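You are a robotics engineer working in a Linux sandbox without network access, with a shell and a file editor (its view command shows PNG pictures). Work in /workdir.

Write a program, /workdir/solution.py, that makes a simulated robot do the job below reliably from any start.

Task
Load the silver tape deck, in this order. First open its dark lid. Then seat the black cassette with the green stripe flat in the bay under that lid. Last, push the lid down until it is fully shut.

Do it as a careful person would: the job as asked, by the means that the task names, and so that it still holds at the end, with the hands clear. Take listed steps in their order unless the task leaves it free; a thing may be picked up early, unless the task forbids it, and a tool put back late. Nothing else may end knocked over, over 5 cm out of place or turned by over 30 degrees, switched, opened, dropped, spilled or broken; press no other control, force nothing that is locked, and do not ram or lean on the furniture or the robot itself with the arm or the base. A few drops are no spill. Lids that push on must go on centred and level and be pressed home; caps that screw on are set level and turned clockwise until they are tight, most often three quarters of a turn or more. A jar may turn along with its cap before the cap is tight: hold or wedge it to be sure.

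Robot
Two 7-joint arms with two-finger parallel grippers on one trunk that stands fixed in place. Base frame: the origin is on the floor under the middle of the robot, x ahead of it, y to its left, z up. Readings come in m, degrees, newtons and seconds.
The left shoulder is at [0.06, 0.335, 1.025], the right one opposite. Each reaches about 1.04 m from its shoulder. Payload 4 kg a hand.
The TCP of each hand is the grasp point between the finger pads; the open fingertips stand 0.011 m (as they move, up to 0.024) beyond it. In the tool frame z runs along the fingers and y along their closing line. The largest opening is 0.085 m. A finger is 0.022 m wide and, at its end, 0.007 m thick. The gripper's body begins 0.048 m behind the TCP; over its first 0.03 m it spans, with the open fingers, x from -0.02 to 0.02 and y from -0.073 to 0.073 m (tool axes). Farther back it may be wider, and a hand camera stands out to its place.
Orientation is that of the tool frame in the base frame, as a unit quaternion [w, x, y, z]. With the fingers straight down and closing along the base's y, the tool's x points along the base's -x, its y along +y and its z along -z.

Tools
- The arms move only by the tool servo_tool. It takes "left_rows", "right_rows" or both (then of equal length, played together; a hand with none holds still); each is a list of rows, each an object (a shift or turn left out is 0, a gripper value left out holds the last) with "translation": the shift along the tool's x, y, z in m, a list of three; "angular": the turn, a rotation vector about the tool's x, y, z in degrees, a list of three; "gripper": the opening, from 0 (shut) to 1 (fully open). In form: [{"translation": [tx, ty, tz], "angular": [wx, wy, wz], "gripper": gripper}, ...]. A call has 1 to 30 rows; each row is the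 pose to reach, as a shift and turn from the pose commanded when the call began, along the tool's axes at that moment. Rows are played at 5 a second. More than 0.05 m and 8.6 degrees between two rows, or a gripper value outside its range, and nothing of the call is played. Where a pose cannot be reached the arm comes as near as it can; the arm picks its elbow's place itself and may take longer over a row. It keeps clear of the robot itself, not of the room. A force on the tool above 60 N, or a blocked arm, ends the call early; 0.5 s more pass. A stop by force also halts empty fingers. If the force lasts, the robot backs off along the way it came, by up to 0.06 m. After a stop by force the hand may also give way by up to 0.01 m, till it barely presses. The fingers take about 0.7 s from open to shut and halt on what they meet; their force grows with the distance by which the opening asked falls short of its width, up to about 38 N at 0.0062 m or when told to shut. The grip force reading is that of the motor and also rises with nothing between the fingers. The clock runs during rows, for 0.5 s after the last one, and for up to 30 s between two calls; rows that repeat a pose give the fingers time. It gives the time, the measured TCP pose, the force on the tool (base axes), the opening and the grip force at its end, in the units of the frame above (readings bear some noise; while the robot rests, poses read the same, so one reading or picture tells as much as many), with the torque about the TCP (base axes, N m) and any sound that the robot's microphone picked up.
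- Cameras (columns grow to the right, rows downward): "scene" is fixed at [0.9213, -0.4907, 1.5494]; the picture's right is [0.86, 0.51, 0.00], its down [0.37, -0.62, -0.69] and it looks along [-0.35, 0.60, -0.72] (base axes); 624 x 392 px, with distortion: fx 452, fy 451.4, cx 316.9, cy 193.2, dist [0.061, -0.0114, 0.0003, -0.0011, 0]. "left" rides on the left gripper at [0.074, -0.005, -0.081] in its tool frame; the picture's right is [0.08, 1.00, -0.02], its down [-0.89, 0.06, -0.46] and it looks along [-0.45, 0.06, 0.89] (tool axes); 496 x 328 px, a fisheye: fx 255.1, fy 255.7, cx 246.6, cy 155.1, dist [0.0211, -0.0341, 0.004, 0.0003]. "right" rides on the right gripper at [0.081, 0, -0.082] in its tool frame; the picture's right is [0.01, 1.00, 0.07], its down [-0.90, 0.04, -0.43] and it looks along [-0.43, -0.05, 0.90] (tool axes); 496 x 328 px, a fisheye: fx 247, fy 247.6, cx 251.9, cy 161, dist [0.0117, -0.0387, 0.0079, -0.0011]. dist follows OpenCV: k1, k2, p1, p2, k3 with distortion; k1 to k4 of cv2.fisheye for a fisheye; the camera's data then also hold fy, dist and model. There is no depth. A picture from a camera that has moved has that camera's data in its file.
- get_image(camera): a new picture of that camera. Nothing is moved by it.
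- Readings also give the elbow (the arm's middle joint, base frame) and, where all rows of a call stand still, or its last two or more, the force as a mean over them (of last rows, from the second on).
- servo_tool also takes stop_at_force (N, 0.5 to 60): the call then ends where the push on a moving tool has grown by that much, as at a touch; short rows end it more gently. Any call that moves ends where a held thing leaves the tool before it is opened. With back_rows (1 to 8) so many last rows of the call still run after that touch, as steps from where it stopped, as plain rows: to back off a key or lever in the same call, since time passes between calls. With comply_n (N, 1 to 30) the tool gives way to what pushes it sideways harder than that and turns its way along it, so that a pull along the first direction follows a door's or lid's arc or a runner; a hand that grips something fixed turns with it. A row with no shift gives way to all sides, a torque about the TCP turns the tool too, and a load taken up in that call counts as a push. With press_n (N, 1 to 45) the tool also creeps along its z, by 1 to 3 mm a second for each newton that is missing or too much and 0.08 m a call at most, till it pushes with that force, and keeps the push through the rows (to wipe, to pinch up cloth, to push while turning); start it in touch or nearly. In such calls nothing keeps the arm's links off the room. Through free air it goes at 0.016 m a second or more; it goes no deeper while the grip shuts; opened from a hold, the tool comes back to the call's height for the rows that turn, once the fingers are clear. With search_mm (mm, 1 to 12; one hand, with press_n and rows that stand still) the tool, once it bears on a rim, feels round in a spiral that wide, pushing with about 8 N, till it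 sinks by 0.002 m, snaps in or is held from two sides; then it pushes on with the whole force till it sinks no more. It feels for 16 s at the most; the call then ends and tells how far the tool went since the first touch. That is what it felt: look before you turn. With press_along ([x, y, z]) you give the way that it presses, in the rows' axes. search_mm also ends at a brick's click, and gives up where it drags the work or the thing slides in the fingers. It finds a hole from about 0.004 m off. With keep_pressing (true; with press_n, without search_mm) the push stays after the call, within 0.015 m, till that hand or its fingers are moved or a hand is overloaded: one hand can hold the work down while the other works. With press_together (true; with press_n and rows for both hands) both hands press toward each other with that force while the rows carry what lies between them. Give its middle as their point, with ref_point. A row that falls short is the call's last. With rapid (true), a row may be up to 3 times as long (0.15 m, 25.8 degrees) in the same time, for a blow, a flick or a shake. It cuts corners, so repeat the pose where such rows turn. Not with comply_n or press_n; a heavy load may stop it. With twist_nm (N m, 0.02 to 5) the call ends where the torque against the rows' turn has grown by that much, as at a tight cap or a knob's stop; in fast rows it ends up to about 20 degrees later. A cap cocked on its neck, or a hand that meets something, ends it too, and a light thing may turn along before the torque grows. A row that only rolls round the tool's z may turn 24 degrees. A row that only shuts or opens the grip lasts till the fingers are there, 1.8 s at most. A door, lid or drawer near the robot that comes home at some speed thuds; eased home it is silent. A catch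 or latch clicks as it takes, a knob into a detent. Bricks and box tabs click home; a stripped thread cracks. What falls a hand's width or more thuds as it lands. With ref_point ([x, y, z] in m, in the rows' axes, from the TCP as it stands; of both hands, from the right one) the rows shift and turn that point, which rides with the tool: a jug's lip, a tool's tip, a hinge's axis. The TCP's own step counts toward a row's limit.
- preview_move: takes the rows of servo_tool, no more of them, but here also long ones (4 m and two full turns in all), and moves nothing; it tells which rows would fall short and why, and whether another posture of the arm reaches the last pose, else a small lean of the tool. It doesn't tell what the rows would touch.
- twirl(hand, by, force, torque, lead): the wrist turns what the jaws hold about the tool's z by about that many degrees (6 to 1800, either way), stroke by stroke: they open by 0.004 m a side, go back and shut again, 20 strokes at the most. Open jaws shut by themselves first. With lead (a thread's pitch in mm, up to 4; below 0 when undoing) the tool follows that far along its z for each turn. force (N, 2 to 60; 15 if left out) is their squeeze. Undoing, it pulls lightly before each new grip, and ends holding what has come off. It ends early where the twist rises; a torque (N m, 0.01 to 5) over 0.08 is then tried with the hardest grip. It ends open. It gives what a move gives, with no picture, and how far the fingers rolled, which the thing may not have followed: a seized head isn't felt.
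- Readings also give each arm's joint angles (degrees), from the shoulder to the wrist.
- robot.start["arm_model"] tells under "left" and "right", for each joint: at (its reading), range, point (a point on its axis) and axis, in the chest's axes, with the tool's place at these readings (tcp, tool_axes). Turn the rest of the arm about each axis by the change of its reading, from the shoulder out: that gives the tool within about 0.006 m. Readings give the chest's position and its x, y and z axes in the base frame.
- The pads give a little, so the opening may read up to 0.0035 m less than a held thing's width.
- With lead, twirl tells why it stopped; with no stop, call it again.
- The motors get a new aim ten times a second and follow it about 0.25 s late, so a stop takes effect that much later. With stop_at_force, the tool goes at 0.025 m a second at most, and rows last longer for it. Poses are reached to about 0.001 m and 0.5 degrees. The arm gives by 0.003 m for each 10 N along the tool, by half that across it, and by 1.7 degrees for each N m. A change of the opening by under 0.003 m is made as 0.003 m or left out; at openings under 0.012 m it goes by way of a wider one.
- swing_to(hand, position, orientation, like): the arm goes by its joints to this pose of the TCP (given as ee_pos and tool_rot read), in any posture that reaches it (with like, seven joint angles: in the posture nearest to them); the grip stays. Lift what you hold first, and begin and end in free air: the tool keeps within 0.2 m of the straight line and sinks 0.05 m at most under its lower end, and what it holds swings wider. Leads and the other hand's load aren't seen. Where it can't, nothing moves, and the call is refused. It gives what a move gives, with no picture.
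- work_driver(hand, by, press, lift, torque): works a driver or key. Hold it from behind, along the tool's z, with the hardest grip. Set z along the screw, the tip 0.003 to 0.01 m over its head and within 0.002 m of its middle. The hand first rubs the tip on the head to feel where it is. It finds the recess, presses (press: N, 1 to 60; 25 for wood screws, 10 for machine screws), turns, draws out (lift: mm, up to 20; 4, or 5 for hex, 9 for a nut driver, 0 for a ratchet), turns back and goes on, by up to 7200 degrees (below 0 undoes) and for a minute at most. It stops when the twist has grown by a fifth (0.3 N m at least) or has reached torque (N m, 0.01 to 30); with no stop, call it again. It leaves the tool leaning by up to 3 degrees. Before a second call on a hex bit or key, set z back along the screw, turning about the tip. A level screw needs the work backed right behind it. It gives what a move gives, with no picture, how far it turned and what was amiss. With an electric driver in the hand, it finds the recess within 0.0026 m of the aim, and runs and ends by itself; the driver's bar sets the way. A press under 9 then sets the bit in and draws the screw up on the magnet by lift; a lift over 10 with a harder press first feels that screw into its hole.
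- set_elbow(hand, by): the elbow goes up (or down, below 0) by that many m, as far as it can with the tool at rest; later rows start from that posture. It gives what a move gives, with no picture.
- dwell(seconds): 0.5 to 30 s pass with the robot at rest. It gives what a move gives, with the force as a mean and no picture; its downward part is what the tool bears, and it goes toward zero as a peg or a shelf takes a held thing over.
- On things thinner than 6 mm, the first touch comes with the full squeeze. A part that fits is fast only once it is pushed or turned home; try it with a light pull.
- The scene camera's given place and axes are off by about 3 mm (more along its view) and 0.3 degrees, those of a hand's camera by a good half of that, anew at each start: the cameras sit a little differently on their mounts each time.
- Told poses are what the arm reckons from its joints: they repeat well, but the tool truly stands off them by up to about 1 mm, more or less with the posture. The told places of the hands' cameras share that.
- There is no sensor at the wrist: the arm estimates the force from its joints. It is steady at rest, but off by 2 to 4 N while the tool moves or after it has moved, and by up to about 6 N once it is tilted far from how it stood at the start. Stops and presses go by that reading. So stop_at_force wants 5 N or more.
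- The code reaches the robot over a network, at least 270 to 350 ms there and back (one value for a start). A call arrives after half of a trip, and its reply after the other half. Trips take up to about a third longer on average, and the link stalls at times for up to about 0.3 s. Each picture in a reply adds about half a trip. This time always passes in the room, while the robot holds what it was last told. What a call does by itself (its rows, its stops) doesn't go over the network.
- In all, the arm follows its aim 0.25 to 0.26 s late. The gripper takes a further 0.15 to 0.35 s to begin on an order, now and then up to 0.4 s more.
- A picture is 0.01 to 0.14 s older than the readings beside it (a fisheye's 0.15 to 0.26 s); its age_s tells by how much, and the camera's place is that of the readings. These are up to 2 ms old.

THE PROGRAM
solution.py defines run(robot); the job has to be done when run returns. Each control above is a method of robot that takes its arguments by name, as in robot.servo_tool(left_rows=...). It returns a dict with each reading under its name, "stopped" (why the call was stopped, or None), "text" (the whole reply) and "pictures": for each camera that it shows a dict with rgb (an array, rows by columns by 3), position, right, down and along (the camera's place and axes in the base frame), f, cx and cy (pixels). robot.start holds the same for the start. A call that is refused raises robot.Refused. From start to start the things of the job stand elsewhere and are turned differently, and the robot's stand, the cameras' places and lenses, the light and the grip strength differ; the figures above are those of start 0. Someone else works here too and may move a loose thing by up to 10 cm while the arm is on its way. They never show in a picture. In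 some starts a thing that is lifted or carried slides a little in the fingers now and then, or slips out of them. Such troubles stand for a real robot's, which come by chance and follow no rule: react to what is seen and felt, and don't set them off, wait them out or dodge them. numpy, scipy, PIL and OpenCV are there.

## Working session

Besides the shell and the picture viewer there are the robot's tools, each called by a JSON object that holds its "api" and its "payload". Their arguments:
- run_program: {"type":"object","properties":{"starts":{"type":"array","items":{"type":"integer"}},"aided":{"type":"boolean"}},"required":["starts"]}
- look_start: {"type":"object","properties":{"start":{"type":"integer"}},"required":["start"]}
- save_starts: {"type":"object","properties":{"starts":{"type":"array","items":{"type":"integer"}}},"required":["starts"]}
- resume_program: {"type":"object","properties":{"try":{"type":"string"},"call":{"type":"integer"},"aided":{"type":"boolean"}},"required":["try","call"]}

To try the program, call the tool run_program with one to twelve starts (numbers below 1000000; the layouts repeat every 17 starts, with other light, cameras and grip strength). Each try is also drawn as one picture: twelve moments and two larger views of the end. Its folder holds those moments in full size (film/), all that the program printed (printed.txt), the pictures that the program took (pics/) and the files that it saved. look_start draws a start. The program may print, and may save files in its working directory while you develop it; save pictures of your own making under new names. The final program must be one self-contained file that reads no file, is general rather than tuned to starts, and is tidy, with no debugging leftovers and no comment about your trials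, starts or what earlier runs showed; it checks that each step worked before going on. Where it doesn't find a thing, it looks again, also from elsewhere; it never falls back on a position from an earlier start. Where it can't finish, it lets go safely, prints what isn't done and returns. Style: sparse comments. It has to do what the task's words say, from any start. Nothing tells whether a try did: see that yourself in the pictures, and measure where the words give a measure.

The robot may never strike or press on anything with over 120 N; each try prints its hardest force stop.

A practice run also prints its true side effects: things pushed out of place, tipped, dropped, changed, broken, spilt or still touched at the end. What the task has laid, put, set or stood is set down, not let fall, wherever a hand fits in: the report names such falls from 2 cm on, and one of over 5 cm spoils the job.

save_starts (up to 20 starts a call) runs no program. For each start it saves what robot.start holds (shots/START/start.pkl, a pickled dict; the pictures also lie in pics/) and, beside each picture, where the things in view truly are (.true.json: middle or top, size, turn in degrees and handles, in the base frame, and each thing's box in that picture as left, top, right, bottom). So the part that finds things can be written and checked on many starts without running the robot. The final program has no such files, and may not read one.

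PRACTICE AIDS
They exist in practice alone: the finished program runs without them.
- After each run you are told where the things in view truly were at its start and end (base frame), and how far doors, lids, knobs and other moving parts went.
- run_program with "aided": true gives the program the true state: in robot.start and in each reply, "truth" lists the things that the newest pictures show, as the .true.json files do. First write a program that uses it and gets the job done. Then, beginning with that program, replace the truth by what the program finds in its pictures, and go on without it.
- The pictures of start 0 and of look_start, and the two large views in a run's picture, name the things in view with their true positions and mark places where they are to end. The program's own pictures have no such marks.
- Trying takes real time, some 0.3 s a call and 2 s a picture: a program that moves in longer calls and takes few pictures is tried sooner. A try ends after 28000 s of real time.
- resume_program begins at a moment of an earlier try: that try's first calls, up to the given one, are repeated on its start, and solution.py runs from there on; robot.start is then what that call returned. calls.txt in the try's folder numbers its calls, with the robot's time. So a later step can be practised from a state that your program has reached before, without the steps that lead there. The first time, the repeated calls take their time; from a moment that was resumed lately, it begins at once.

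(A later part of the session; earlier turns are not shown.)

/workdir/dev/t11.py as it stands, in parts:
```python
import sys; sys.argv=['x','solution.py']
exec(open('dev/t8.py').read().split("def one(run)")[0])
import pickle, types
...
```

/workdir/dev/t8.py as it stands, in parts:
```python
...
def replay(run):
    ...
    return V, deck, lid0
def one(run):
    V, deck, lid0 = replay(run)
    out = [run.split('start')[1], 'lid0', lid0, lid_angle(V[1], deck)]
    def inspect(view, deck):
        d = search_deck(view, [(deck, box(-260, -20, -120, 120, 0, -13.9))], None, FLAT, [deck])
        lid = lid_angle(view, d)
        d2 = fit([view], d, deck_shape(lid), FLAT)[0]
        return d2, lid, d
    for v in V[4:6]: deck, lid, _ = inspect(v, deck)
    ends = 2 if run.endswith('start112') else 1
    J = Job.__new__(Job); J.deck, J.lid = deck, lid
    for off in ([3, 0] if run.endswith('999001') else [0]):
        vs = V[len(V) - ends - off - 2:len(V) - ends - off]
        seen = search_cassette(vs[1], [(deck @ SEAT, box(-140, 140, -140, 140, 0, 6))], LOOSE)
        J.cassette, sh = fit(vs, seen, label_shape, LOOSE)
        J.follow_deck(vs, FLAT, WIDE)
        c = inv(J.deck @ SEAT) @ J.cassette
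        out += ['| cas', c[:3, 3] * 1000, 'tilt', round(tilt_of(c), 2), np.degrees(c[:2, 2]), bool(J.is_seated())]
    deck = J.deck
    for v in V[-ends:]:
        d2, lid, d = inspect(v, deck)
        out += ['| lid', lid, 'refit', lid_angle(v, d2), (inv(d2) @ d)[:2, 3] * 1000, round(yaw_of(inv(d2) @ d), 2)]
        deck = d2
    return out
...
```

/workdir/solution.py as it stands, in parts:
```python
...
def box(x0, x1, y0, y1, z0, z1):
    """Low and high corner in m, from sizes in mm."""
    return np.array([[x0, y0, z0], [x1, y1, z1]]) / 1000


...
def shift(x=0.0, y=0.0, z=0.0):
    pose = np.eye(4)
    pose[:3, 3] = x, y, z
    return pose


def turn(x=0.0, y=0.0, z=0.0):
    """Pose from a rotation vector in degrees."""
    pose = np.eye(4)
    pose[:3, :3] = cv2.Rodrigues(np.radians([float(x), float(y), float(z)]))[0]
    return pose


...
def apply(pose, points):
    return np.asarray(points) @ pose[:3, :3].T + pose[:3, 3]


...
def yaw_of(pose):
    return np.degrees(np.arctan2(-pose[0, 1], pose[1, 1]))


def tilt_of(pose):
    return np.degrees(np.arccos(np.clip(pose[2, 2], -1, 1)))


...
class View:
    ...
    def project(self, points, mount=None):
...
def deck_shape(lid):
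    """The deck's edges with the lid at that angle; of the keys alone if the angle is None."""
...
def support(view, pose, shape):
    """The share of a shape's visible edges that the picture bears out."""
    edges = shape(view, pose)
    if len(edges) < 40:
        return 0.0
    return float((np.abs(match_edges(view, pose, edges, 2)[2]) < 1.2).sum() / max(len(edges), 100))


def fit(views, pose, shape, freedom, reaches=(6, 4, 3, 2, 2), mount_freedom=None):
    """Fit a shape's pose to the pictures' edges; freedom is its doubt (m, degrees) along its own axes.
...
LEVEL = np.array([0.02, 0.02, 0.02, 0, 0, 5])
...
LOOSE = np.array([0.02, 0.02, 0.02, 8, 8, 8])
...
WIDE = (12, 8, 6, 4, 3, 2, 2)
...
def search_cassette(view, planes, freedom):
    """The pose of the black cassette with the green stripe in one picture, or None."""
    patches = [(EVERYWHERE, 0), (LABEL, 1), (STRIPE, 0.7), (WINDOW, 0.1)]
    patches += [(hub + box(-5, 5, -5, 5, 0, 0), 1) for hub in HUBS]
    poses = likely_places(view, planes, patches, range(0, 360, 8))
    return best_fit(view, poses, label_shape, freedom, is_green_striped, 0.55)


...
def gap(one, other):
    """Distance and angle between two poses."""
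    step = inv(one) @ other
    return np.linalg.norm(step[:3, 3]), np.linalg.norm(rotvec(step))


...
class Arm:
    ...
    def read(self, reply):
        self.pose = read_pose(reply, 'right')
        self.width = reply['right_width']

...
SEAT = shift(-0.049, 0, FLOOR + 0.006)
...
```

{"api": "run_program", "payload": {"starts": [2040,31162,4575,60625,7722,810004,9118,12349,23451,345670,4567,56791]}}

```text
start 2040: the program ran to its end; ended at 133 s after 62 calls; force stops 0; side effects: none; picture: runs/030_start2040/film.png
truly, at the start (base frame, m): tape deck lid middle [0.893, -0.084, 0.863], turned to -0.0 degrees (shut 0.0, open 100.0); cassette tape middle [0.664, 0.018, 0.807], turned 171.0 degrees; tape deck bay top [0.897, -0.083, 0.845], turned -87.0 degrees; yellow label record middle [0.653, 0.194, 0.802], turned 0.0 degrees; cassette tape middle [0.678, -0.166, 0.807], turned -95.0 degrees; record player stop key middle [0.788, 0.161, 0.867], slid to -0.0 (shut 0.0, open 0.002); record player start key middle [0.786, 0.211, 0.867], slid to -0.0 (shut 0.0, open 0.002); lid middle [0.773, -0.332, 0.891], turned 92.0 degrees
truly, at the end (base frame, m): tape deck lid middle [0.893, -0.084, 0.863], turned to -0.0 degrees (shut 0.0, open 100.0); cassette tape middle [0.896, -0.083, 0.851], turned -87.0 degrees; tape deck bay top [0.897, -0.083, 0.845], turned -87.0 degrees; tape deck fast forward key middle [0.807, -0.106, 0.848], slid to -0.0 (shut 0.0, open 0.003); tape deck play key middle [0.805, -0.07, 0.848], slid to -0.0 (shut 0.0, open 0.003); tape deck stop key middle [0.809, -0.142, 0.848], slid to -0.0 (shut 0.0, open 0.003); tape deck rewind key middle [0.803, -0.034, 0.848], slid to -0.0 (shut 0.0, open 0.003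); cassette tape middle [0.678, -0.166, 0.807], turned -95.0 degrees; lid middle [0.773, -0.332, 0.891], turned 92.0 degrees; tape deck middle [0.914, -0.082, 0.831], turned -87.0 degrees; pill bottle middle [0.773, -0.332, 0.849], turned 92.0 degrees; record player stop key middle [0.788, 0.161, 0.867], slid to -0.0 (shut 0.0, open 0.002); record player start key middle [0.786, 0.211, 0.867], slid to -0.0 (shut 0.0, open 0.002); archive bench slide top drawer middle [0.781, -0.11, 0.674], slid to 0.0 (shut 0.0, open 0.368); slide scanner power switch middle [0.894, -0.354, 0.861], slid to 0.0 (shut 0.0, open 0.014); yellow label record middle [0.653, 0.194, 0.802], turned 0.0 degrees
truly, parts that move: tape deck lid turns from 0 (shut) to 100 (open) degrees: -0 at the start, -0 to 98.1 on the way, -0 at the end; record player stop key slides from 0 (shut) to 2 (open) mm: -0 at the start, -0 to -0 on the way, -0 at the end; record player start key slides from 0 (shut) to 2 (open) mm: -0 at the start, -0 to -0 on the way, -0 at the end; tape deck play key slides from 0 (shut) to 3 (open) mm: -0 at the start, -0 to -0 on the way, -0 at the end; tape deck fast forward key slides from 0 (shut) to 3 (open) mm: -0 at the start, -0 to -0 on the way, -0 at the end; tape deck rewind key slides from 0 (shut) to 3 (open) mm: -0 at the start, -0 to -0 on the way, -0 at the end; tape deck stop key slides from 0 (shut) to 3 (open) mm: -0 at the start, -0 to -0 on the way, -0 at the end; archive bench slide top drawer slides from 0 (shut) to 368 (open) mm: 0 at the start, 0 to 0 on the way, 0 at the end
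Done: the cassette is seated and the lid is shut.

start 31162: the program ran to its end; ended at 132 s after 61 calls; force stops 0; side effects: none; picture: runs/030_start31162/film.png
truly, at the start (base frame, m): tape deck lid middle [0.812, 0.031, 0.869], turned to -0.0 degrees (shut 0.0, open 100.0); cassette tape middle [0.578, 0.111, 0.812], turned -51.0 degrees; tape deck bay top [0.816, 0.032, 0.85], turned -83.0 degrees; yellow label record middle [0.555, 0.292, 0.807], turned 4.0 degrees; record player stop key middle [0.692, 0.269, 0.872], slid to -0.0 (shut 0.0, open 0.002); record player start key middle [0.686, 0.318, 0.872], slid to -0.0 (shut 0.0, open 0.002); tape deck rewind key middle [0.719, 0.074, 0.853], slid to -0.0 (shut 0.0, open 0.003); red label record middle [0.53, 0.501, 0.807], turned 35.0 degrees; cassette tape middle [0.603, -0.064, 0.812], turned -91.0 degrees; tape deck play key middle [0.723, 0.039, 0.853], slid to -0.0 (shut 0.0, open 0.003)
truly, at the end (base frame, m): tape deck lid middle [0.812, 0.031, 0.869], turned to -0.0 degrees (shut 0.0, open 100.0); cassette tape middle [0.814, 0.031, 0.856], turned -83.0 degrees; tape deck bay top [0.816, 0.032, 0.85], turned -83.0 degrees; tape deck fast forward key middle [0.727, 0.003, 0.853], slid to -0.0 (shut 0.0, open 0.003); tape deck play key middle [0.723, 0.039, 0.853], slid to -0.0 (shut 0.0, open 0.003); tape deck stop key middle [0.732, -0.033, 0.853], slid to -0.0 (shut 0.0, open 0.003); tape deck rewind key middle [0.719, 0.074, 0.853], slid to -0.0 (shut 0.0, open 0.003); cassette tape middle [0.603, -0.064, 0.812], turned -91.0 degrees; tape deck middle [0.832, 0.034, 0.836], turned -83.0 degrees; lid middle [0.727, -0.261, 0.914], turned -106.0 degrees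; record player stop key middle [0.692, 0.269, 0.872], slid to -0.0 (shut 0.0, open 0.002); tea tin middle [0.727, -0.261, 0.863], turned -106.0 degrees; record player start key middle [0.686, 0.318, 0.872], slid to -0.0 (shut 0.0, open 0.002); archive bench slide top drawer middle [0.701, -0.002, 0.68], slid to 0.0 (shut 0.0, open 0.368); slide scanner power switch middle [0.83, -0.238, 0.866], slid to 0.0 (shut 0.0, open 0.014); yellow label record middle [0.555, 0.292, 0.807], turned 4.0 degrees
truly, parts that move: tape deck lid turns from 0 (shut) to 100 (open) degrees: -0 at the start, -0 to 97.8 on the way, -0 at the end; record player stop key slides from 0 (shut) to 2 (open) mm: -0 at the start, -0 to -0 on the way, -0 at the end; record player start key slides from 0 (shut) to 2 (open) mm: -0 at the start, -0 to -0 on the way, -0 at the end; tape deck rewind key slides from 0 (shut) to 3 (open) mm: -0 at the start, -0 to -0 on the way, -0 at the end; tape deck play key slides from 0 (shut) to 3 (open) mm: -0 at the start, -0 to -0 on the way, -0 at the end; record player speed switch slides from 0 (shut) to 14 (open) mm: 0 at the start, 0 to 0 on the way, 0 at the end; tape deck fast forward key slides from 0 (shut) to 3 (open) mm: -0 at the start, -0 to -0 on the way, -0 at the end; tape deck stop key slides from 0 (shut) to 3 (open) mm: -0 at the start, -0 to -0 on the way, -0 at the end
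Done: the cassette is seated and the lid is shut.

start 4575: the program ran to its end; ended at 140 s after 62 calls; force stops 0; side effects: none; picture: runs/030_start4575/film.png
truly, at the start (base frame, m): tape deck lid middle [0.856, -0.029, 0.868], turned to -0.0 degrees (shut 0.0, open 100.0); cassette tape middle [0.605, 0.074, 0.811], turned -21.0 degrees; tape deck bay top [0.859, -0.029, 0.849], turned -85.0 degrees; yellow label record middle [0.607, 0.24, 0.806], turned 2.0 degrees; tumbler middle [0.613, -0.287, 0.851], turned -59.0 degrees; cassette tape middle [0.643, -0.118, 0.811], turned -93.0 degrees
truly, at the end (base frame, m): tape deck lid middle [0.855, -0.029, 0.868], turned to -0.0 degrees (shut 0.0, open 100.0); cassette tape middle [0.857, -0.029, 0.855], turned -85.0 degrees; tape deck bay top [0.859, -0.029, 0.849], turned -85.0 degrees; tape deck fast forward key middle [0.77, -0.055, 0.853], slid to -0.0 (shut 0.0, open 0.003); tape deck play key middle [0.766, -0.019, 0.853], slid to -0.0 (shut 0.0, open 0.003); tape deck stop key middle [0.773, -0.091, 0.853], slid to -0.0 (shut 0.0, open 0.003); tape deck rewind key middle [0.763, 0.017, 0.853], slid to -0.0 (shut 0.0, open 0.003); cassette tape middle [0.643, -0.118, 0.811], turned -93.0 degrees; tape deck middle [0.876, -0.028, 0.835], turned -85.0 degrees; record player stop key middle [0.743, 0.212, 0.872], slid to -0.0 (shut 0.0, open 0.002); tumbler middle [0.613, -0.287, 0.851], turned -59.0 degrees; tumbler middle [0.751, -0.323, 0.851], turned 31.0 degrees; record player start key middle [0.739, 0.262, 0.872], slid to -0.0 (shut 0.0, open 0.002); archive bench slide top drawer middle [0.743, -0.059, 0.679], slid to 0.0 (shut 0.0, open 0.368); slide scanner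 power switch middle [0.865, -0.3, 0.865], slid to 0.0 (shut 0.0, open 0.014); yellow label record middle [0.607, 0.24, 0.806], turned 2.0 degrees
truly, parts that move: tape deck lid turns from 0 (shut) to 100 (open) degrees: -0 at the start, -0 to 97.3 on the way, -0 at the end; tape deck fast forward key slides from 0 (shut) to 3 (open) mm: -0 at the start, -0 to -0 on the way, -0 at the end; tape deck play key slides from 0 (shut) to 3 (open) mm: -0 at the start, -0 to -0 on the way, -0 at the end; tape deck stop key slides from 0 (shut) to 3 (open) mm: -0 at the start, -0 to -0 on the way, -0 at the end; tape deck rewind key slides from 0 (shut) to 3 (open) mm: -0 at the start, -0 to -0 on the way, -0 at the end; record player stop key slides from 0 (shut) to 2 (open) mm: -0 at the start, -0 to -0 on the way, -0 at the end; archive bench slide top drawer slides from 0 (shut) to 368 (open) mm: 0 at the start, 0 to 0 on the way, 0 at the end; slide scanner power switch slides from 0 (shut) to 14 (open) mm: 0 at the start, 0 to 0 on the way, 0 at the end
Done: the cassette is seated and the lid is shut.

start 60625: the program ran to its end; ended at 138 s after 63 calls; force stops 0; side effects: none; picture: runs/030_start60625/film.png
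truly, at the start (base frame, m): tape deck lid middle [0.849, -0.118, 0.863], turned to -0.0 degrees (shut 0.0, open 100.0); cassette tape middle [0.621, -0.041, 0.806], turned 33.0 degrees; tape deck bay top [0.852, -0.119, 0.844], turned -95.0 degrees; cassette tape middle [0.624, -0.169, 0.806], turned -103.0 degrees; box of gauze pads middle [0.685, -0.327, 0.853], turned -138.0 degrees; tape deck stop key middle [0.757, -0.164, 0.847], slid to -0.0 (shut 0.0, open 0.003); tape deck fast forward key middle [0.76, -0.129, 0.847], slid to -0.0 (shut 0.0, open 0.003)
truly, at the end (base frame, m): tape deck lid middle [0.849, -0.118, 0.863], turned to -0.0 degrees (shut 0.0, open 100.0); cassette tape middle [0.851, -0.119, 0.85], turned -95.0 degrees; tape deck bay top [0.852, -0.119, 0.844], turned -95.0 degrees; tape deck fast forward key middle [0.76, -0.129, 0.847], slid to -0.0 (shut 0.0, open 0.003); tape deck play key middle [0.763, -0.093, 0.847], slid to -0.0 (shut 0.0, open 0.003); tape deck stop key middle [0.757, -0.164, 0.847], slid to -0.0 (shut 0.0, open 0.003); tape deck rewind key middle [0.766, -0.057, 0.847], slid to -0.0 (shut 0.0, open 0.003); cassette tape middle [0.624, -0.169, 0.806], turned -103.0 degrees; box of gauze pads middle [0.685, -0.327, 0.853], turned -138.0 degrees; tape deck middle [0.869, -0.12, 0.83], turned -95.0 degrees; record player stop key middle [0.779, 0.139, 0.866], slid to -0.0 (shut 0.0, open 0.002); record player start key middle [0.784, 0.189, 0.866], slid to -0.0 (shut 0.0, open 0.002); archive bench slide top drawer middle [0.733, -0.128, 0.674], slid to 0.0 (shut 0.0, open 0.368); slide scanner power switch middle [0.811, -0.386, 0.86], slid to 0.0 (shut 0.0, open 0.014); yellow label record middle [0.65, 0.19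, 0.801], turned -8.0 degrees; record player tone arm middle [0.941, 0.15, 0.904], turned to -0.0 degrees (shut 0.0, open 4.0)
truly, parts that move: tape deck lid turns from 0 (shut) to 100 (open) degrees: -0 at the start, -0 to 97 on the way, -0 at the end; tape deck stop key slides from 0 (shut) to 3 (open) mm: -0 at the start, -0 to -0 on the way, -0 at the end; tape deck fast forward key slides from 0 (shut) to 3 (open) mm: -0 at the start, -0 to -0 on the way, -0 at the end; tape deck play key slides from 0 (shut) to 3 (open) mm: -0 at the start, -0 to -0 on the way, -0 at the end; tape deck rewind key slides from 0 (shut) to 3 (open) mm: -0 at the start, -0 to -0 on the way, -0 at the end; record player stop key slides from 0 (shut) to 2 (open) mm: -0 at the start, -0 to -0 on the way, -0 at the end; archive bench slide top drawer slides from 0 (shut) to 368 (open) mm: 0 at the start, 0 to 0 on the way, 0 at the end; slide scanner power switch slides from 0 (shut) to 14 (open) mm: 0 at the start, 0 to 0 on the way, 0 at the end
Done: the cassette is seated and the lid is shut.

start 7722: the program ran to its end; ended at 145 s after 63 calls; force stops 0; side effects: none; picture: runs/030_start7722/film.png
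truly, at the start (base frame, m): tape deck lid middle [0.87, -0.148, 0.858], turned to -0.0 degrees (shut 0.0, open 100.0); cassette tape middle [0.61, 0.017, 0.802], turned 21.0 degrees; tape deck bay top [0.873, -0.148, 0.84], turned -94.0 degrees; straw goat middle [0.67, -0.393, 0.862], turned -40.0 degrees; cassette tape middle [0.646, -0.204, 0.802], turned -102.0 degrees
truly, at the end (base frame, m): tape deck lid middle [0.869, -0.148, 0.858], turned to -0.0 degrees (shut 0.0, open 100.0); cassette tape middle [0.871, -0.147, 0.846], turned -94.0 degrees; tape deck bay top [0.873, -0.148, 0.84], turned -94.0 degrees; tape deck play key middle [0.783, -0.125, 0.843], slid to -0.0 (shut 0.0, open 0.003); tape deck fast forward key middle [0.781, -0.161, 0.843], slid to -0.0 (shut 0.0, open 0.003); tape deck rewind key middle [0.785, -0.089, 0.843], slid to -0.0 (shut 0.0, open 0.003); tape deck stop key middle [0.779, -0.197, 0.843], slid to -0.0 (shut 0.0, open 0.003); cassette tape middle [0.646, -0.204, 0.802], turned -102.0 degrees; tape deck middle [0.89, -0.149, 0.826], turned -94.0 degrees; straw goat middle [0.67, -0.393, 0.862], turned -40.0 degrees; record player stop key middle [0.794, 0.107, 0.862], slid to -0.0 (shut 0.0, open 0.002); record player start key middle [0.797, 0.157, 0.862], slid to -0.0 (shut 0.0, open 0.002); archive bench slide top drawer middle [0.754, -0.161, 0.669], slid to 0.0 (shut 0.0, open 0.368); slide scanner power switch middle [0.839, -0.417, 0.856], slid to 0.0 (shut 0.0, open 0.014); yellow label record middle [0.663, 0.155, 0.797], turned -6.0 degrees; record player tone arm middle [0.955, 0.122, 0.899], turned to -0.0 degrees (shut 0.0, open 4.0)
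truly, parts that move: tape deck lid turns from 0 (shut) to 100 (open) degrees: -0 at the start, -0 to 96.9 on the way, -0 at the end; tape deck fast forward key slides from 0 (shut) to 3 (open) mm: -0 at the start, -0 to -0 on the way, -0 at the end; tape deck play key slides from 0 (shut) to 3 (open) mm: -0 at the start, -0 to -0 on the way, -0 at the end; tape deck stop key slides from 0 (shut) to 3 (open) mm: -0 at the start, -0 to -0 on the way, -0 at the end; tape deck rewind key slides from 0 (shut) to 3 (open) mm: -0 at the start, -0 to -0 on the way, -0 at the end; record player stop key slides from 0 (shut) to 2 (open) mm: -0 at the start, -0 to -0 on the way, -0 at the end; archive bench slide top drawer slides from 0 (shut) to 368 (open) mm: 0 at the start, 0 to 0 on the way, 0 at the end; slide scanner power switch slides from 0 (shut) to 14 (open) mm: 0 at the start, 0 to 0 on the way, 0 at the end
Done: the cassette is seated and the lid is shut.

start 810004: the program ran to its end; ended at 185 s after 79 calls; force stops 0; side effects: none; picture: runs/030_start810004/film.png
truly, at the start (base frame, m): tape deck lid middle [0.836, -0.063, 0.872], turned to -0.0 degrees (shut 0.0, open 100.0); cassette tape middle [0.565, 0.022, 0.815], turned -123.0 degrees; tape deck bay top [0.839, -0.062, 0.853], turned -87.0 degrees; yellow label record middle [0.595, 0.214, 0.81], turned 0.0 degrees; record player stop key middle [0.73, 0.182, 0.875], slid to -0.0 (shut 0.0, open 0.002); record player start key middle [0.728, 0.232, 0.875], slid to -0.0 (shut 0.0, open 0.002); red label record middle [0.584, 0.424, 0.81], turned 32.0 degrees; cactus middle [0.664, -0.286, 0.89], turned 26.0 degrees; cassette tape middle [0.62, -0.145, 0.815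], turned -95.0 degrees
truly, at the end (base frame, m): tape deck lid middle [0.835, -0.063, 0.872], turned to -0.0 degrees (shut 0.0, open 100.0); cassette tape middle [0.837, -0.063, 0.859], turned -87.0 degrees; tape deck bay top [0.839, -0.062, 0.853], turned -87.0 degrees; tape deck play key middle [0.747, -0.049, 0.856], slid to -0.0 (shut 0.0, open 0.003); tape deck fast forward key middle [0.749, -0.085, 0.856], slid to -0.0 (shut 0.0, open 0.003); tape deck rewind key middle [0.745, -0.014, 0.856], slid to -0.0 (shut 0.0, open 0.003); tape deck stop key middle [0.751, -0.121, 0.856], slid to -0.0 (shut 0.0, open 0.003); cassette tape middle [0.62, -0.145, 0.815], turned -95.0 degrees; cactus middle [0.664, -0.286, 0.89], turned 26.0 degrees; tape deck middle [0.856, -0.061, 0.839], turned -87.0 degrees; record player stop key middle [0.73, 0.182, 0.875], slid to -0.0 (shut 0.0, open 0.002); record player start key middle [0.728, 0.232, 0.875], slid to -0.0 (shut 0.0, open 0.002); archive bench slide top drawer middle [0.723, -0.089, 0.683], slid to 0.0 (shut 0.0, open 0.368); slide scanner power switch middle [0.837, -0.333, 0.869], slid to 0.0 (shut 0.0, open 0.014); yellow label record middle [0.595, 0.214, 0.81], turned 0.0 degrees; record player tone arm middle [0.889, 0.216, 0.913], turned to -0.0 degrees (shut 0.0, open 4.0)
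truly, parts that move: tape deck lid turns from 0 (shut) to 100 (open) degrees: -0 at the start, -0 to 96.2 on the way, -0 at the end; record player stop key slides from 0 (shut) to 2 (open) mm: -0 at the start, -0 to -0 on the way, -0 at the end; record player start key slides from 0 (shut) to 2 (open) mm: -0 at the start, -0 to -0 on the way, -0 at the end; tape deck fast forward key slides from 0 (shut) to 3 (open) mm: -0 at the start, -0 to -0 on the way, -0 at the end; tape deck play key slides from 0 (shut) to 3 (open) mm: -0 at the start, -0 to -0 on the way, -0 at the end; tape deck stop key slides from 0 (shut) to 3 (open) mm: -0 at the start, -0 to -0 on the way, -0 at the end; tape deck rewind key slides from 0 (shut) to 3 (open) mm: -0 at the start, -0 to -0 on the way, -0 at the end; archive bench slide top drawer slides from 0 (shut) to 368 (open) mm: 0 at the start, 0 to 0 on the way, 0 at the end
Done: the cassette is seated and the lid is shut.

start 9118: the program ran to its end; ended at 138 s after 62 calls; force stops 0; side effects: none; picture: runs/030_start9118/film.png
truly, at the start (base frame, m): tape deck lid middle [0.857, 0.019, 0.856], turned to -0.0 degrees (shut 0.0, open 100.0); cassette tape middle [0.63, 0.089, 0.799], turned -174.0 degrees; tape deck bay top [0.861, 0.02, 0.837], turned -84.0 degrees; cactus middle [0.698, -0.228, 0.874], turned 163.0 degrees; cassette tape middle [0.647, -0.074, 0.799], turned -92.0 degrees
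truly, at the end (base frame, m): tape deck lid middle [0.857, 0.019, 0.856], turned to -0.0 degrees (shut 0.0, open 100.0); cassette tape middle [0.86, 0.019, 0.843], turned -84.0 degrees; tape deck bay top [0.86, 0.02, 0.837], turned -84.0 degrees; tape deck play key middle [0.768, 0.028, 0.84], slid to -0.0 (shut 0.0, open 0.003); tape deck fast forward key middle [0.772, -0.008, 0.84], slid to -0.0 (shut 0.0, open 0.003); tape deck rewind key middle [0.764, 0.063, 0.84], slid to -0.0 (shut 0.0, open 0.003); tape deck stop key middle [0.776, -0.044, 0.84], slid to -0.0 (shut 0.0, open 0.003); cassette tape middle [0.647, -0.074, 0.799], turned -92.0 degrees; lid middle [0.87, -0.165, 0.884], turned -25.0 degrees; cactus middle [0.698, -0.228, 0.874], turned 163.0 degrees; tape deck middle [0.877, 0.022, 0.823], turned -84.0 degrees; record player stop key middle [0.739, 0.258, 0.859], slid to -0.0 (shut 0.0, open 0.002); pill bottle middle [0.87, -0.165, 0.841], turned -25.0 degrees; record player start key middle [0.733, 0.308, 0.859], slid to -0.0 (shut 0.0, open 0.002); archive bench slide top drawer middle [0.746, -0.013, 0.667], slid to 0.0 (shut 0.0, open 0.368); slide scanner power switch middle [0.873, -0.25, 0.853], slid to 0.0 (shut 0.0, open 0.014)
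truly, parts that move: tape deck lid turns from 0 (shut) to 100 (open) degrees: -0 at the start, -0 to 98.2 on the way, -0 at the end; tape deck play key slides from 0 (shut) to 3 (open) mm: -0 at the start, -0 to -0 on the way, -0 at the end; tape deck fast forward key slides from 0 (shut) to 3 (open) mm: -0 at the start, -0 to -0 on the way, -0 at the end; tape deck rewind key slides from 0 (shut) to 3 (open) mm: -0 at the start, -0 to -0 on the way, -0 at the end; tape deck stop key slides from 0 (shut) to 3 (open) mm: -0 at the start, -0 to -0 on the way, -0 at the end; record player stop key slides from 0 (shut) to 2 (open) mm: -0 at the start, -0 to -0 on the way, -0 at the end; archive bench slide top drawer slides from 0 (shut) to 368 (open) mm: 0 at the start, 0 to 0 on the way, 0 at the end; record player start key slides from 0 (shut) to 2 (open) mm: -0 at the start, -0 to -0 on the way, -0 at the end
Done: the cassette is seated and the lid is shut.

start 12349: the program ran to its end; ended at 133 s after 61 calls; force stops 0; side effects: none; picture: runs/030_start12349/film.png
truly, at the start (base frame, m): tape deck lid middle [0.879, -0.186, 0.865], turned to -0.0 degrees (shut 0.0, open 100.0); cassette tape middle [0.698, -0.092, 0.808], turned -149.0 degrees; tape deck bay top [0.883, -0.186, 0.846], turned -93.0 degrees; yellow label record middle [0.671, 0.116, 0.803], turned -6.0 degrees; record player stop key middle [0.801, 0.068, 0.868], slid to -0.0 (shut 0.0, open 0.002); record player start key middle [0.804, 0.118, 0.868], slid to -0.0 (shut 0.0, open 0.002)
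truly, at the end (base frame, m): tape deck lid middle [0.879, -0.186, 0.865], turned to -0.0 degrees (shut 0.0, open 100.0); cassette tape middle [0.881, -0.186, 0.852], turned -93.0 degrees; tape deck bay top [0.882, -0.186, 0.846], turned -93.0 degrees; tape deck play key middle [0.792, -0.163, 0.849], slid to -0.0 (shut 0.0, open 0.003); tape deck fast forward key middle [0.79, -0.199, 0.849], slid to -0.0 (shut 0.0, open 0.003); tape deck rewind key middle [0.794, -0.128, 0.849], slid to -0.0 (shut 0.0, open 0.003); tape deck stop key middle [0.788, -0.235, 0.849], slid to -0.0 (shut 0.0, open 0.003); cassette tape middle [0.656, -0.244, 0.808], turned -101.0 degrees; tape deck middle [0.899, -0.187, 0.832], turned -93.0 degrees; tall speaker middle [0.747, -0.45, 0.897], turned -115.0 degrees; record player stop key middle [0.801, 0.068, 0.868], slid to -0.0 (shut 0.0, open 0.002); record player start key middle [0.804, 0.118, 0.868], slid to -0.0 (shut 0.0, open 0.002); archive bench slide top drawer middle [0.764, -0.2, 0.676], slid to 0.0 (shut 0.0, open 0.368); slide scanner power switch middle [0.85, -0.455, 0.862], slid to 0.0 (shut 0.0, open 0.014); yellow label record middle [0.671, 0.116, 0.803], turned -6.0 degrees; record player tone arm middle [0.962, 0.085, 0.905], turned to -0.0 degrees (shut 0.0, open 4.0)
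truly, parts that move: tape deck lid turns from 0 (shut) to 100 (open) degrees: -0 at the start, -0 to 97.1 on the way, -0 at the end; record player stop key slides from 0 (shut) to 2 (open) mm: -0 at the start, -0 to -0 on the way, -0 at the end; record player start key slides from 0 (shut) to 2 (open) mm: -0 at the start, -0 to -0 on the way, -0 at the end; tape deck fast forward key slides from 0 (shut) to 3 (open) mm: -0 at the start, -0 to -0 on the way, -0 at the end; tape deck play key slides from 0 (shut) to 3 (open) mm: -0 at the start, -0 to -0 on the way, -0 at the end; tape deck stop key slides from 0 (shut) to 3 (open) mm: -0 at the start, -0 to -0 on the way, -0 at the end; tape deck rewind key slides from 0 (shut) to 3 (open) mm: -0 at the start, -0 to -0 on the way, -0 at the end; slide scanner power switch slides from 0 (shut) to 14 (open) mm: 0 at the start, 0 to 0 on the way, 0 at the end
Done: the cassette is seated and the lid is shut.

start 23451: the program ran to its end; ended at 149 s after 71 calls; force stops 0; side effects: none; picture: runs/030_start23451/film.png
truly, at the start (base frame, m): tape deck lid middle [0.866, -0.051, 0.872], turned to -0.0 degrees (shut 0.0, open 100.0); cassette tape middle [0.612, 0.032, 0.815], turned -121.0 degrees; tape deck bay top [0.869, -0.051, 0.853], turned -85.0 degrees; yellow label record middle [0.617, 0.219, 0.81], turned 2.0 degrees; cassette tape middle [0.653, -0.139, 0.815], turned -93.0 degrees; record player stop key middle [0.753, 0.19, 0.875], slid to -0.0 (shut 0.0, open 0.002); record player start key middle [0.749, 0.24, 0.875], slid to -0.0 (shut 0.0, open 0.002); red label record middle [0.599, 0.428, 0.81], turned 33.0 degrees
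truly, at the end (base frame, m): tape deck lid middle [0.866, -0.051, 0.872], turned to -0.0 degrees (shut 0.0, open 100.0); cassette tape middle [0.867, -0.05, 0.859], turned -85.0 degrees; tape deck bay top [0.869, -0.05, 0.853], turned -85.0 degrees; tape deck play key middle [0.777, -0.04, 0.856], slid to -0.0 (shut 0.0, open 0.003); tape deck fast forward key middle [0.78, -0.076, 0.856], slid to -0.0 (shut 0.0, open 0.003); tape deck rewind key middle [0.774, -0.004, 0.856], slid to -0.0 (shut 0.0, open 0.003); tape deck stop key middle [0.783, -0.112, 0.856], slid to -0.0 (shut 0.0, open 0.003); cassette tape middle [0.653, -0.139, 0.815], turned -93.0 degrees; tape deck middle [0.886, -0.049, 0.839], turned -85.0 degrees; record player stop key middle [0.753, 0.19, 0.875], slid to -0.0 (shut 0.0, open 0.002); record player start key middle [0.749, 0.24, 0.875], slid to -0.0 (shut 0.0, open 0.002); archive bench slide top drawer middle [0.754, -0.081, 0.683], slid to 0.0 (shut 0.0, open 0.368); slide scanner power switch middle [0.875, -0.321, 0.869], slid to 0.0 (shut 0.0, open 0.014); yellow label record middle [0.617, 0.219, 0.81], turned 2.0 degrees; record player tone arm middle [0.911, 0.229, 0.913], turned to -0.0 degrees (shut 0.0, open 4.0); slide scanner scan key middle [0.884, -0.393, 0.869], slid to -0.0 (shut 0.0, open 0.002)
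truly, parts that move: tape deck lid turns from 0 (shut) to 100 (open) degrees: -0 at the start, -0 to 96.6 on the way, -0 at the end; record player stop key slides from 0 (shut) to 2 (open) mm: -0 at the start, -0 to -0 on the way, -0 at the end; record player start key slides from 0 (shut) to 2 (open) mm: -0 at the start, -0 to -0 on the way, -0 at the end; tape deck play key slides from 0 (shut) to 3 (open) mm: -0 at the start, -0 to -0 on the way, -0 at the end; tape deck fast forward key slides from 0 (shut) to 3 (open) mm: -0 at the start, -0 to -0 on the way, -0 at the end; tape deck rewind key slides from 0 (shut) to 3 (open) mm: -0 at the start, -0 to -0 on the way, -0 at the end; tape deck stop key slides from 0 (shut) to 3 (open) mm: -0 at the start, -0 to -0 on the way, -0 at the end; archive bench slide top drawer slides from 0 (shut) to 368 (open) mm: 0 at the start, 0 to 0 on the way, 0 at the end
Done: the cassette is seated and the lid is shut.

start 345670: the program ran to its end; ended at 347 s after 166 calls; force stops 0; side effects: none; picture: runs/030_start345670/film.png
truly, at the start (base frame, m): tape deck lid middle [0.859, -0.1, 0.858], turned to -0.0 degrees (shut 0.0, open 100.0); cassette tape middle [0.637, -0.008, 0.802], turned -174.0 degrees; tape deck bay top [0.863, -0.1, 0.84], turned -92.0 degrees; yellow label record middle [0.643, 0.196, 0.797], turned -4.0 degrees; record player stop key middle [0.775, 0.152, 0.862], slid to -0.0 (shut 0.0, open 0.002); box of gauze pads middle [0.688, -0.303, 0.848], turned 89.0 degrees; record player start key middle [0.776, 0.202, 0.862], slid to -0.0 (shut 0.0, open 0.002); cassette tape middle [0.638, -0.164, 0.802], turned -100.0 degrees
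truly, at the end (base frame, m): tape deck lid middle [0.927, -0.101, 0.91], turned to 100.0 degrees (shut 0.0, open 100.0); cassette tape middle [0.681, -0.01, 0.802], turned -174.0 degrees; tape deck bay top [0.869, -0.1, 0.84], turned -91.0 degrees; tape deck fast forward key middle [0.777, -0.117, 0.843], slid to -0.0 (shut 0.0, open 0.003); tape deck play key middle [0.778, -0.081, 0.843], slid to -0.0 (shut 0.0, open 0.003); tape deck stop key middle [0.777, -0.153, 0.843], slid to -0.0 (shut 0.0, open 0.003); tape deck rewind key middle [0.778, -0.045, 0.843], slid to -0.0 (shut 0.0, open 0.003); cassette tape middle [0.638, -0.164, 0.802], turned -100.0 degrees; box of gauze pads middle [0.688, -0.303, 0.848], turned 89.0 degrees; tape deck middle [0.886, -0.101, 0.826], turned -91.0 degrees; record player stop key middle [0.775, 0.152, 0.862], slid to -0.0 (shut 0.0, open 0.002); archive bench slide top drawer middle [0.745, -0.117, 0.669], slid to 0.0 (shut 0.0, open 0.368); slide scanner power switch middle [0.838, -0.369, 0.856], slid to 0.0 (shut 0.0, open 0.014); record player start key middle [0.776, 0.202, 0.862], slid to -0.0 (shut 0.0, open 0.002); yellow label record middle [0.643, 0.196, 0.797], turned -4.0 degrees; record player tone arm middle [0.935, 0.173, 0.899], turned to -0.0 degrees (shut 0.0, open 4.0)
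truly, parts that move: tape deck lid turns from 0 (shut) to 100 (open) degrees: -0 at the start, -0 to 100 on the way, 100 at the end; record player stop key slides from 0 (shut) to 2 (open) mm: -0 at the start, -0 to -0 on the way, -0 at the end; record player start key slides from 0 (shut) to 2 (open) mm: -0 at the start, -0 to -0 on the way, -0 at the end; tape deck play key slides from 0 (shut) to 3 (open) mm: -0 at the start, -0 to -0 on the way, -0 at the end; tape deck fast forward key slides from 0 (shut) to 3 (open) mm: -0 at the start, -0 to -0 on the way, -0 at the end; tape deck rewind key slides from 0 (shut) to 3 (open) mm: -0 at the start, -0 to -0 on the way, -0 at the end; tape deck stop key slides from 0 (shut) to 3 (open) mm: -0 at the start, -0 to -0 on the way, -0 at the end; archive bench slide top drawer slides from 0 (shut) to 368 (open) mm: 0 at the start, 0 to 0 on the way, 0 at the end
Stopped, as the cassette could not be seated. Not done: seat the cassette, shut the lid.

start 4567: the program ran to its end; ended at 141 s after 63 calls; force stops 0; side effects: none; picture: runs/030_start4567/film.png
truly, at the start (base frame, m): tape deck lid middle [0.857, -0.127, 0.872], turned to -0.0 degrees (shut 0.0, open 100.0); cassette tape middle [0.596, 0.005, 0.816], turned 11.0 degrees; tape deck bay top [0.86, -0.127, 0.854], turned -92.0 degrees; yellow label record middle [0.641, 0.169, 0.811], turned -4.0 degrees; record player stop key middle [0.773, 0.125, 0.876], slid to -0.0 (shut 0.0, open 0.002); record player start key middle [0.774, 0.175, 0.876], slid to -0.0 (shut 0.0, open 0.002); cassette tape middle [0.635, -0.191, 0.816], turned -100.0 degrees; red label record middle [0.647, 0.379, 0.811], turned 27.0 degrees
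truly, at the end (base frame, m): tape deck lid middle [0.856, -0.127, 0.872], turned to -0.0 degrees (shut 0.0, open 100.0); cassette tape middle [0.859, -0.127, 0.86], turned -92.0 degrees; tape deck bay top [0.86, -0.127, 0.854], turned -92.0 degrees; tape deck play key middle [0.769, -0.107, 0.857], slid to -0.0 (shut 0.0, open 0.003); tape deck fast forward key middle [0.768, -0.143, 0.857], slid to -0.0 (shut 0.0, open 0.003); tape deck rewind key middle [0.77, -0.071, 0.857], slid to -0.0 (shut 0.0, open 0.003); tape deck stop key middle [0.767, -0.179, 0.857], slid to -0.0 (shut 0.0, open 0.003); cassette tape middle [0.635, -0.191, 0.816], turned -100.0 degrees; tape deck middle [0.877, -0.128, 0.84], turned -92.0 degrees; record player stop key middle [0.773, 0.125, 0.876], slid to -0.0 (shut 0.0, open 0.002); record player start key middle [0.774, 0.175, 0.876], slid to -0.0 (shut 0.0, open 0.002); archive bench slide top drawer middle [0.742, -0.144, 0.683], slid to 0.0 (shut 0.0, open 0.368); slide scanner power switch middle [0.835, -0.397, 0.87], slid to 0.0 (shut 0.0, open 0.014); yellow label record middle [0.641, 0.169, 0.811], turned -4.0 degrees; record player tone arm middle [0.933, 0.146, 0.913], turned to -0.0 degrees (shut 0.0, open 4.0); slide scanner scan key middle [0.835, -0.469, 0.87], slid to -0.0 (shut 0.0, open 0.002)
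truly, parts that move: tape deck lid turns from 0 (shut) to 100 (open) degrees: -0 at the start, -0 to 98.5 on the way, -0 at the end; record player stop key slides from 0 (shut) to 2 (open) mm: -0 at the start, -0 to -0 on the way, -0 at the end; record player start key slides from 0 (shut) to 2 (open) mm: -0 at the start, -0 to -0 on the way, -0 at the end; tape deck play key slides from 0 (shut) to 3 (open) mm: -0 at the start, -0 to -0 on the way, -0 at the end; tape deck fast forward key slides from 0 (shut) to 3 (open) mm: -0 at the start, -0 to -0 on the way, -0 at the end; tape deck rewind key slides from 0 (shut) to 3 (open) mm: -0 at the start, -0 to -0 on the way, -0 at the end; tape deck stop key slides from 0 (shut) to 3 (open) mm: -0 at the start, -0 to -0 on the way, -0 at the end; archive bench slide top drawer slides from 0 (shut) to 368 (open) mm: 0 at the start, 0 to 0 on the way, 0 at the end
Done: the cassette is seated and the lid is shut.

start 56791: the program ran to its end; ended at 138 s after 63 calls; force stops 0; side effects: none; picture: runs/030_start56791/film.png
truly, at the start (base frame, m): tape deck lid middle [0.857, -0.127, 0.872], turned to -0.0 degrees (shut 0.0, open 100.0); cassette tape middle [0.596, 0.005, 0.816], turned 11.0 degrees; tape deck bay top [0.86, -0.127, 0.854], turned -92.0 degrees; yellow label record middle [0.641, 0.169, 0.811], turned -4.0 degrees; record player stop key middle [0.773, 0.125, 0.876], slid to -0.0 (shut 0.0, open 0.002); record player start key middle [0.774, 0.175, 0.876], slid to -0.0 (shut 0.0, open 0.002)
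truly, at the end (base frame, m): tape deck lid middle [0.857, -0.127, 0.872], turned to -0.0 degrees (shut 0.0, open 100.0); cassette tape middle [0.859, -0.127, 0.86], turned -92.0 degrees; tape deck bay top [0.86, -0.127, 0.854], turned -92.0 degrees; tape deck fast forward key middle [0.769, -0.143, 0.857], slid to -0.0 (shut 0.0, open 0.003); tape deck play key middle [0.77, -0.107, 0.857], slid to -0.0 (shut 0.0, open 0.003); tape deck stop key middle [0.768, -0.179, 0.857], slid to -0.0 (shut 0.0, open 0.003); tape deck rewind key middle [0.771, -0.071, 0.857], slid to -0.0 (shut 0.0, open 0.003); cassette tape middle [0.635, -0.191, 0.816], turned -100.0 degrees; tape deck middle [0.877, -0.128, 0.84], turned -92.0 degrees; record player stop key middle [0.773, 0.125, 0.876], slid to -0.0 (shut 0.0, open 0.002); record player start key middle [0.774, 0.175, 0.876], slid to -0.0 (shut 0.0, open 0.002); archive bench slide top drawer middle [0.742, -0.144, 0.683], slid to 0.0 (shut 0.0, open 0.368); slide scanner power switch middle [0.835, -0.397, 0.87], slid to 0.0 (shut 0.0, open 0.014); yellow label record middle [0.641, 0.169, 0.811], turned -4.0 degrees; record player tone arm middle [0.933, 0.146, 0.913], turned to -0.0 degrees (shut 0.0, open 4.0); slide scanner scan key middle [0.835, -0.469, 0.87], slid to -0.0 (shut 0.0, open 0.002)
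truly, parts that move: tape deck lid turns from 0 (shut) to 100 (open) degrees: -0 at the start, -0 to 97.4 on the way, -0 at the end; record player stop key slides from 0 (shut) to 2 (open) mm: -0 at the start, -0 to -0 on the way, -0 at the end; record player start key slides from 0 (shut) to 2 (open) mm: -0 at the start, -0 to -0 on the way, -0 at the end; tape deck play key slides from 0 (shut) to 3 (open) mm: -0 at the start, -0 to -0 on the way, -0 at the end; tape deck fast forward key slides from 0 (shut) to 3 (open) mm: -0 at the start, -0 to -0 on the way, -0 at the end; tape deck rewind key slides from 0 (shut) to 3 (open) mm: -0 at the start, -0 to -0 on the way, -0 at the end; tape deck stop key slides from 0 (shut) to 3 (open) mm: -0 at the start, -0 to -0 on the way, -0 at the end; archive bench slide top drawer slides from 0 (shut) to 368 (open) mm: 0 at the start, 0 to 0 on the way, 0 at the end
Done: the cassette is seated and the lid is shut.
```

View /workdir/runs/030_start345670/film.png

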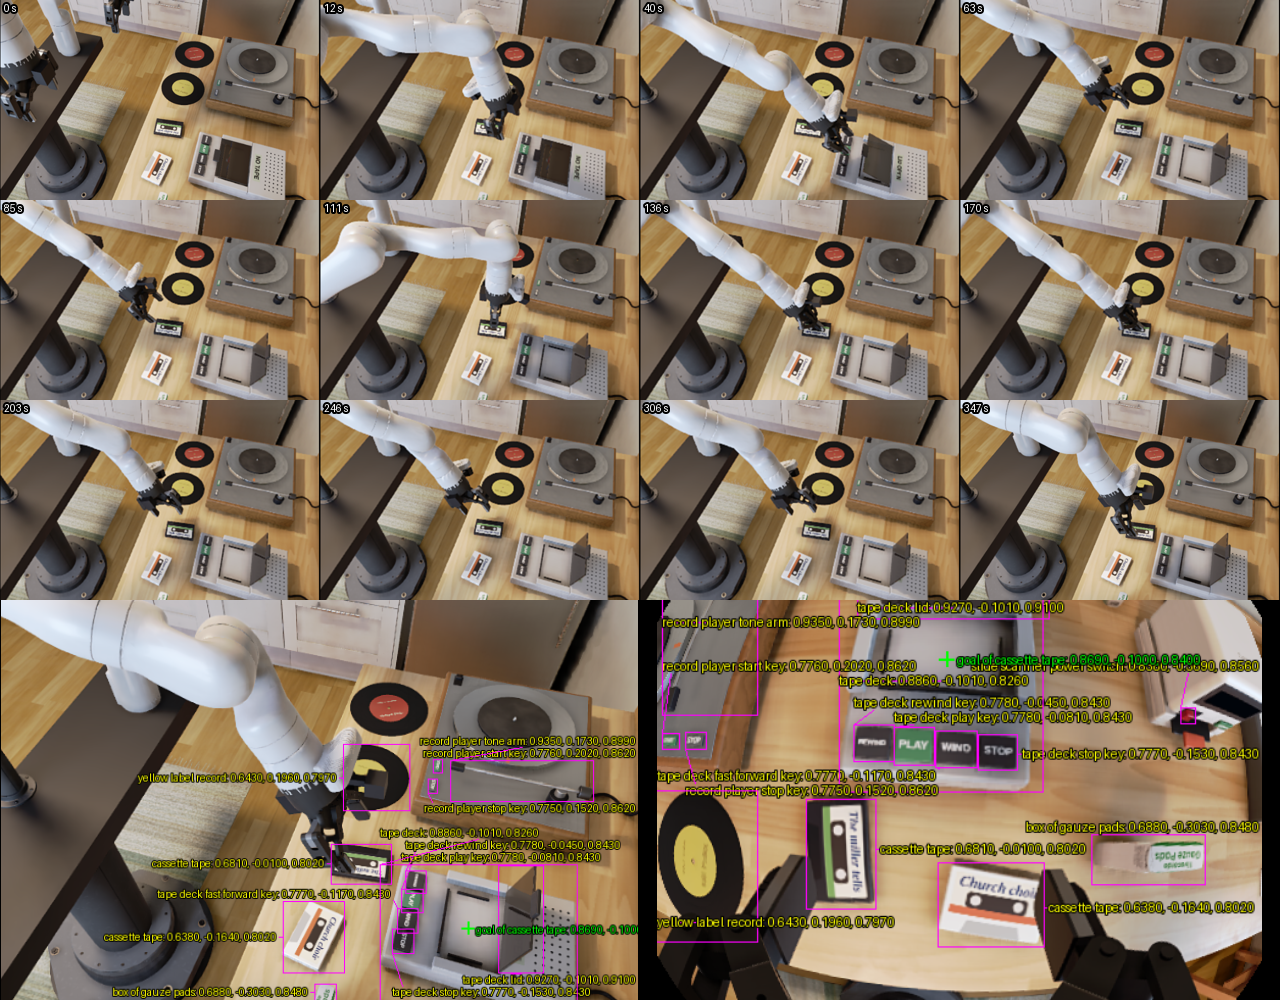

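```bash
cd /workdir; cp solution.py dev/v3_final.py; cd runs; for s in 2040 810004 23451 345670; do echo -n "$s: "; awk '{printf "%s", ($4=="get_image"?"P":($4=="swing_to"?"W":"s"))}' 030_start$s/calls.txt; echo; done; awk '{printf "%s:%s%s ", $1,$2,($4=="get_image"?"P":"")}' 030_start345670/calls.txt | cut -c1-900; echo; ls 030_start345670/pics | grep png | tr '\n' ' '
```

```text
2040: sWPsPsPssPsPsssssssPssssPsPsPssPssPsssPsPsssssPsPsPssssssssPss
810004: sWPsPsPssPsPsssssssPssssPsPsPssPssPssPsPsssssPsPsPssssssssPsssssPsssssPsssssPss
23451: sWPsPsPssPsPsssssssPssssPsPsPssPssPsPsPssPssPssPsPsssssPsPsPssssssssPss
345670: sWPsPsPssPsPsssssssPssssPsPsPssPssPsPsPsssssPsPsPssPssPsPsPsssssPsPsPssPssPsPsPsssssPsPsPssPssPsPsPssssssPsPsPssPssPsPsPsssssPsPsPssPssPsPsPsssssPsPsPssPssPsPsPssssss
1:3.9 2:6.1 3:6.5P 4:11.7 5:12.1P 6:15.7 7:16.1P 8:21.1 9:22.8 10:23.1P 11:26.7 12:27.1P 13:29.8 14:31.6 15:33.3 16:35.9 17:37.8 18:40.1 19:43.5 20:43.9P 21:48.3 22:52.4 23:54.6 24:58.1 25:58.4P 26:62.9 27:63.2P 28:67.1 29:67.5P 30:70.4 31:72.2 32:72.6P 33:74.8 34:78.2 35:78.6P 36:81.0 37:81.3P 38:85.2 39:85.7P 40:89.0 41:91.4 42:95.3 43:97.3 44:100.8 45:101.1P 46:103.6 47:103.9P 48:107.8 49:108.2P 50:111.1 51:113.0 52:113.3P 53:115.5 54:119.2 55:119.5P 56:121.9 57:122.2P 58:126.1 59:126.5P 60:129.8 61:132.2 62:135.9 63:137.9 64:141.3 65:141.7P 66:144.0 67:144.4P 68:148.2 69:148.6P 70:151.6 71:153.5 72:153.8P 73:156.1 74:159.5 75:159.8P 76:162.1 77:162.5P 78:166.3 79:166.7P 80:170.0 81:172.4 82:176.1 83:178.1 84:181.6 85:181.9P 86:184.3 87:184.7P 88:188.6 89:188.9P 90:192.1 91:193.9 92:194.3P 93:196.5 94:200.0 95:200.3P 96:202.8 97:203.1P 98:207.0 99:207.4P 100:210.7 101:213.2 102:218.0 

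000_left.png 000_right.png 000_scene.png 004_scene.png 007_right.png 009_right.png 013_right.png 016_right.png 026_right.png 033_right.png 036_right.png 038_right.png 042_right.png 046_right.png 048_right.png 051_right.png 059_right.png 062_right.png 064_right.png 068_right.png 072_right.png 074_right.png 077_right.png 084_right.png 087_right.png 089_right.png 093_right.png 096_right.png 099_right.png 101_right.png 109_right.png 111_right.png 113_right.png 117_right.png 120_right.png 123_right.png 125_right.png 133_right.png 135_right.png 138_right.png 141_right.png 144_right.png 147_right.png 149_right.png 156_right.png 158_right.png 160_right.png 164_right.png 167_right.png 169_right.png 172_right.png 178_right.png 181_right.png 183_right.png 186_right.png 190_right.png 192_right.png 194_right.png 
```

```bash
cd /workdir; cat > dev/t12.py <<'E'
import sys; sys.argv=['x','solution.py']
exec(open('dev/t8.py').read().split("def one(run)")[0])
def draw(v, items):
    im = cv2.resize(v.rgb.astype(np.uint8), None, fx=1.5, fy=1.5, interpolation=cv2.INTER_CUBIC)
    for pose, shape, col in items:
        for p in v.project(apply(pose, shape(v, pose)[:, 0])):
            cv2.circle(im, tuple(np.round((p + 0.5) * 1.5 - 0.5).astype(int).tolist()), 1, col, -1)
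    return im
V, deck, lid0 = replay('runs/030_start345670')
print('mount', V[0].mount * [1000, 1000, 1000, 1, 1, 1], 'deck', deck[:3, 3] * 1000, yaw_of(deck), 'seat', (deck @ SEAT)[:3, 3] * 1000, lid0, [round(support(v, deck, deck_shape(0)), 2) for v in V[:4]])
vs = V[6:8]
seen = search_cassette(vs[1], [(deck, box(-500, 100, -450, 450, 0, -50.7))], LOOSE)
cas, sh = fit(vs, seen, label_shape, LOOSE)
print('cas', cas[:3, 3] * 1000, yaw_of(cas), tilt_of(cas), sh)
cas = fit(vs, shift(*cas[:3, 3]) @ turn(z=yaw_of(cas)), label_shape, LEVEL)[0]
print('cas', cas[:3, 3] * 1000, yaw_of(cas))
p, sh = fit([V[8]], cas, label_shape, LEVEL, WIDE)
print('still', p[:3, 3] * 1000, yaw_of(p), sh, gap(p, cas))
ims = [draw(v, [(deck, deck_shape(0), (255, 0, 0))]) for v in V[:4]] + [draw(V[7], [(cas, label_shape, (255, 0, 0))]), draw(V[8], [(cas, label_shape, (255, 0, 0)), (p, label_shape, (0, 100, 255))])]
Image.fromarray(np.concatenate([np.concatenate(ims[i:i + 2], 1) for i in (0, 2, 4)])).save('/tmp/f345670.png')
E
python3 dev/t12.py; cat runs/030_start345670/pics/000_right.json; echo; OMP_NUM_THREADS=1 python3 dev/t8.py solution.py 'runs/030_start810004' 2>&1 | tail -1
```

```text
mount [-5.6 -2.3 11.4 -0.1  1.5 -1.1] deck [913.5 -99.5 847.9] -0.18214973259847933 seat [864.5 -99.3 835.2] 0.5 [0.89, 0.7, 0.32, 0.17]
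cas [645.4  -6.6 793. ] -83.46771008192917 0.7586682608451787 [0.58, 0.992]
cas [645.4  -6.7 792.9] -83.46021397139127
still [636.4  -4.5 790. ] -82.69080327209343 [0.9] (np.float64(0.009711849316004741), np.float64(0.7694106992978388))
{"position": [0.3189, -0.2296, 1.2432], "right": [-0.0624, 0.9975, 0.0339], "down": [0.9294, 0.0457, 0.3662], "along": [0.3637, 0.0543, -0.9299], "f": 276.7, "cx": 248.7, "cy": 154.6, "fy": 277.4, "dist": [-0.0456, -0.0244, 0.0068, -0.0011], "model": "fisheye", "age_s": 0.244}
ValueError: matmul: Input operand 0 does not have enough dimensions (has 0, gufunc core with signature (n?,k),(k,m?)->(n?,m?) requires 1)
```

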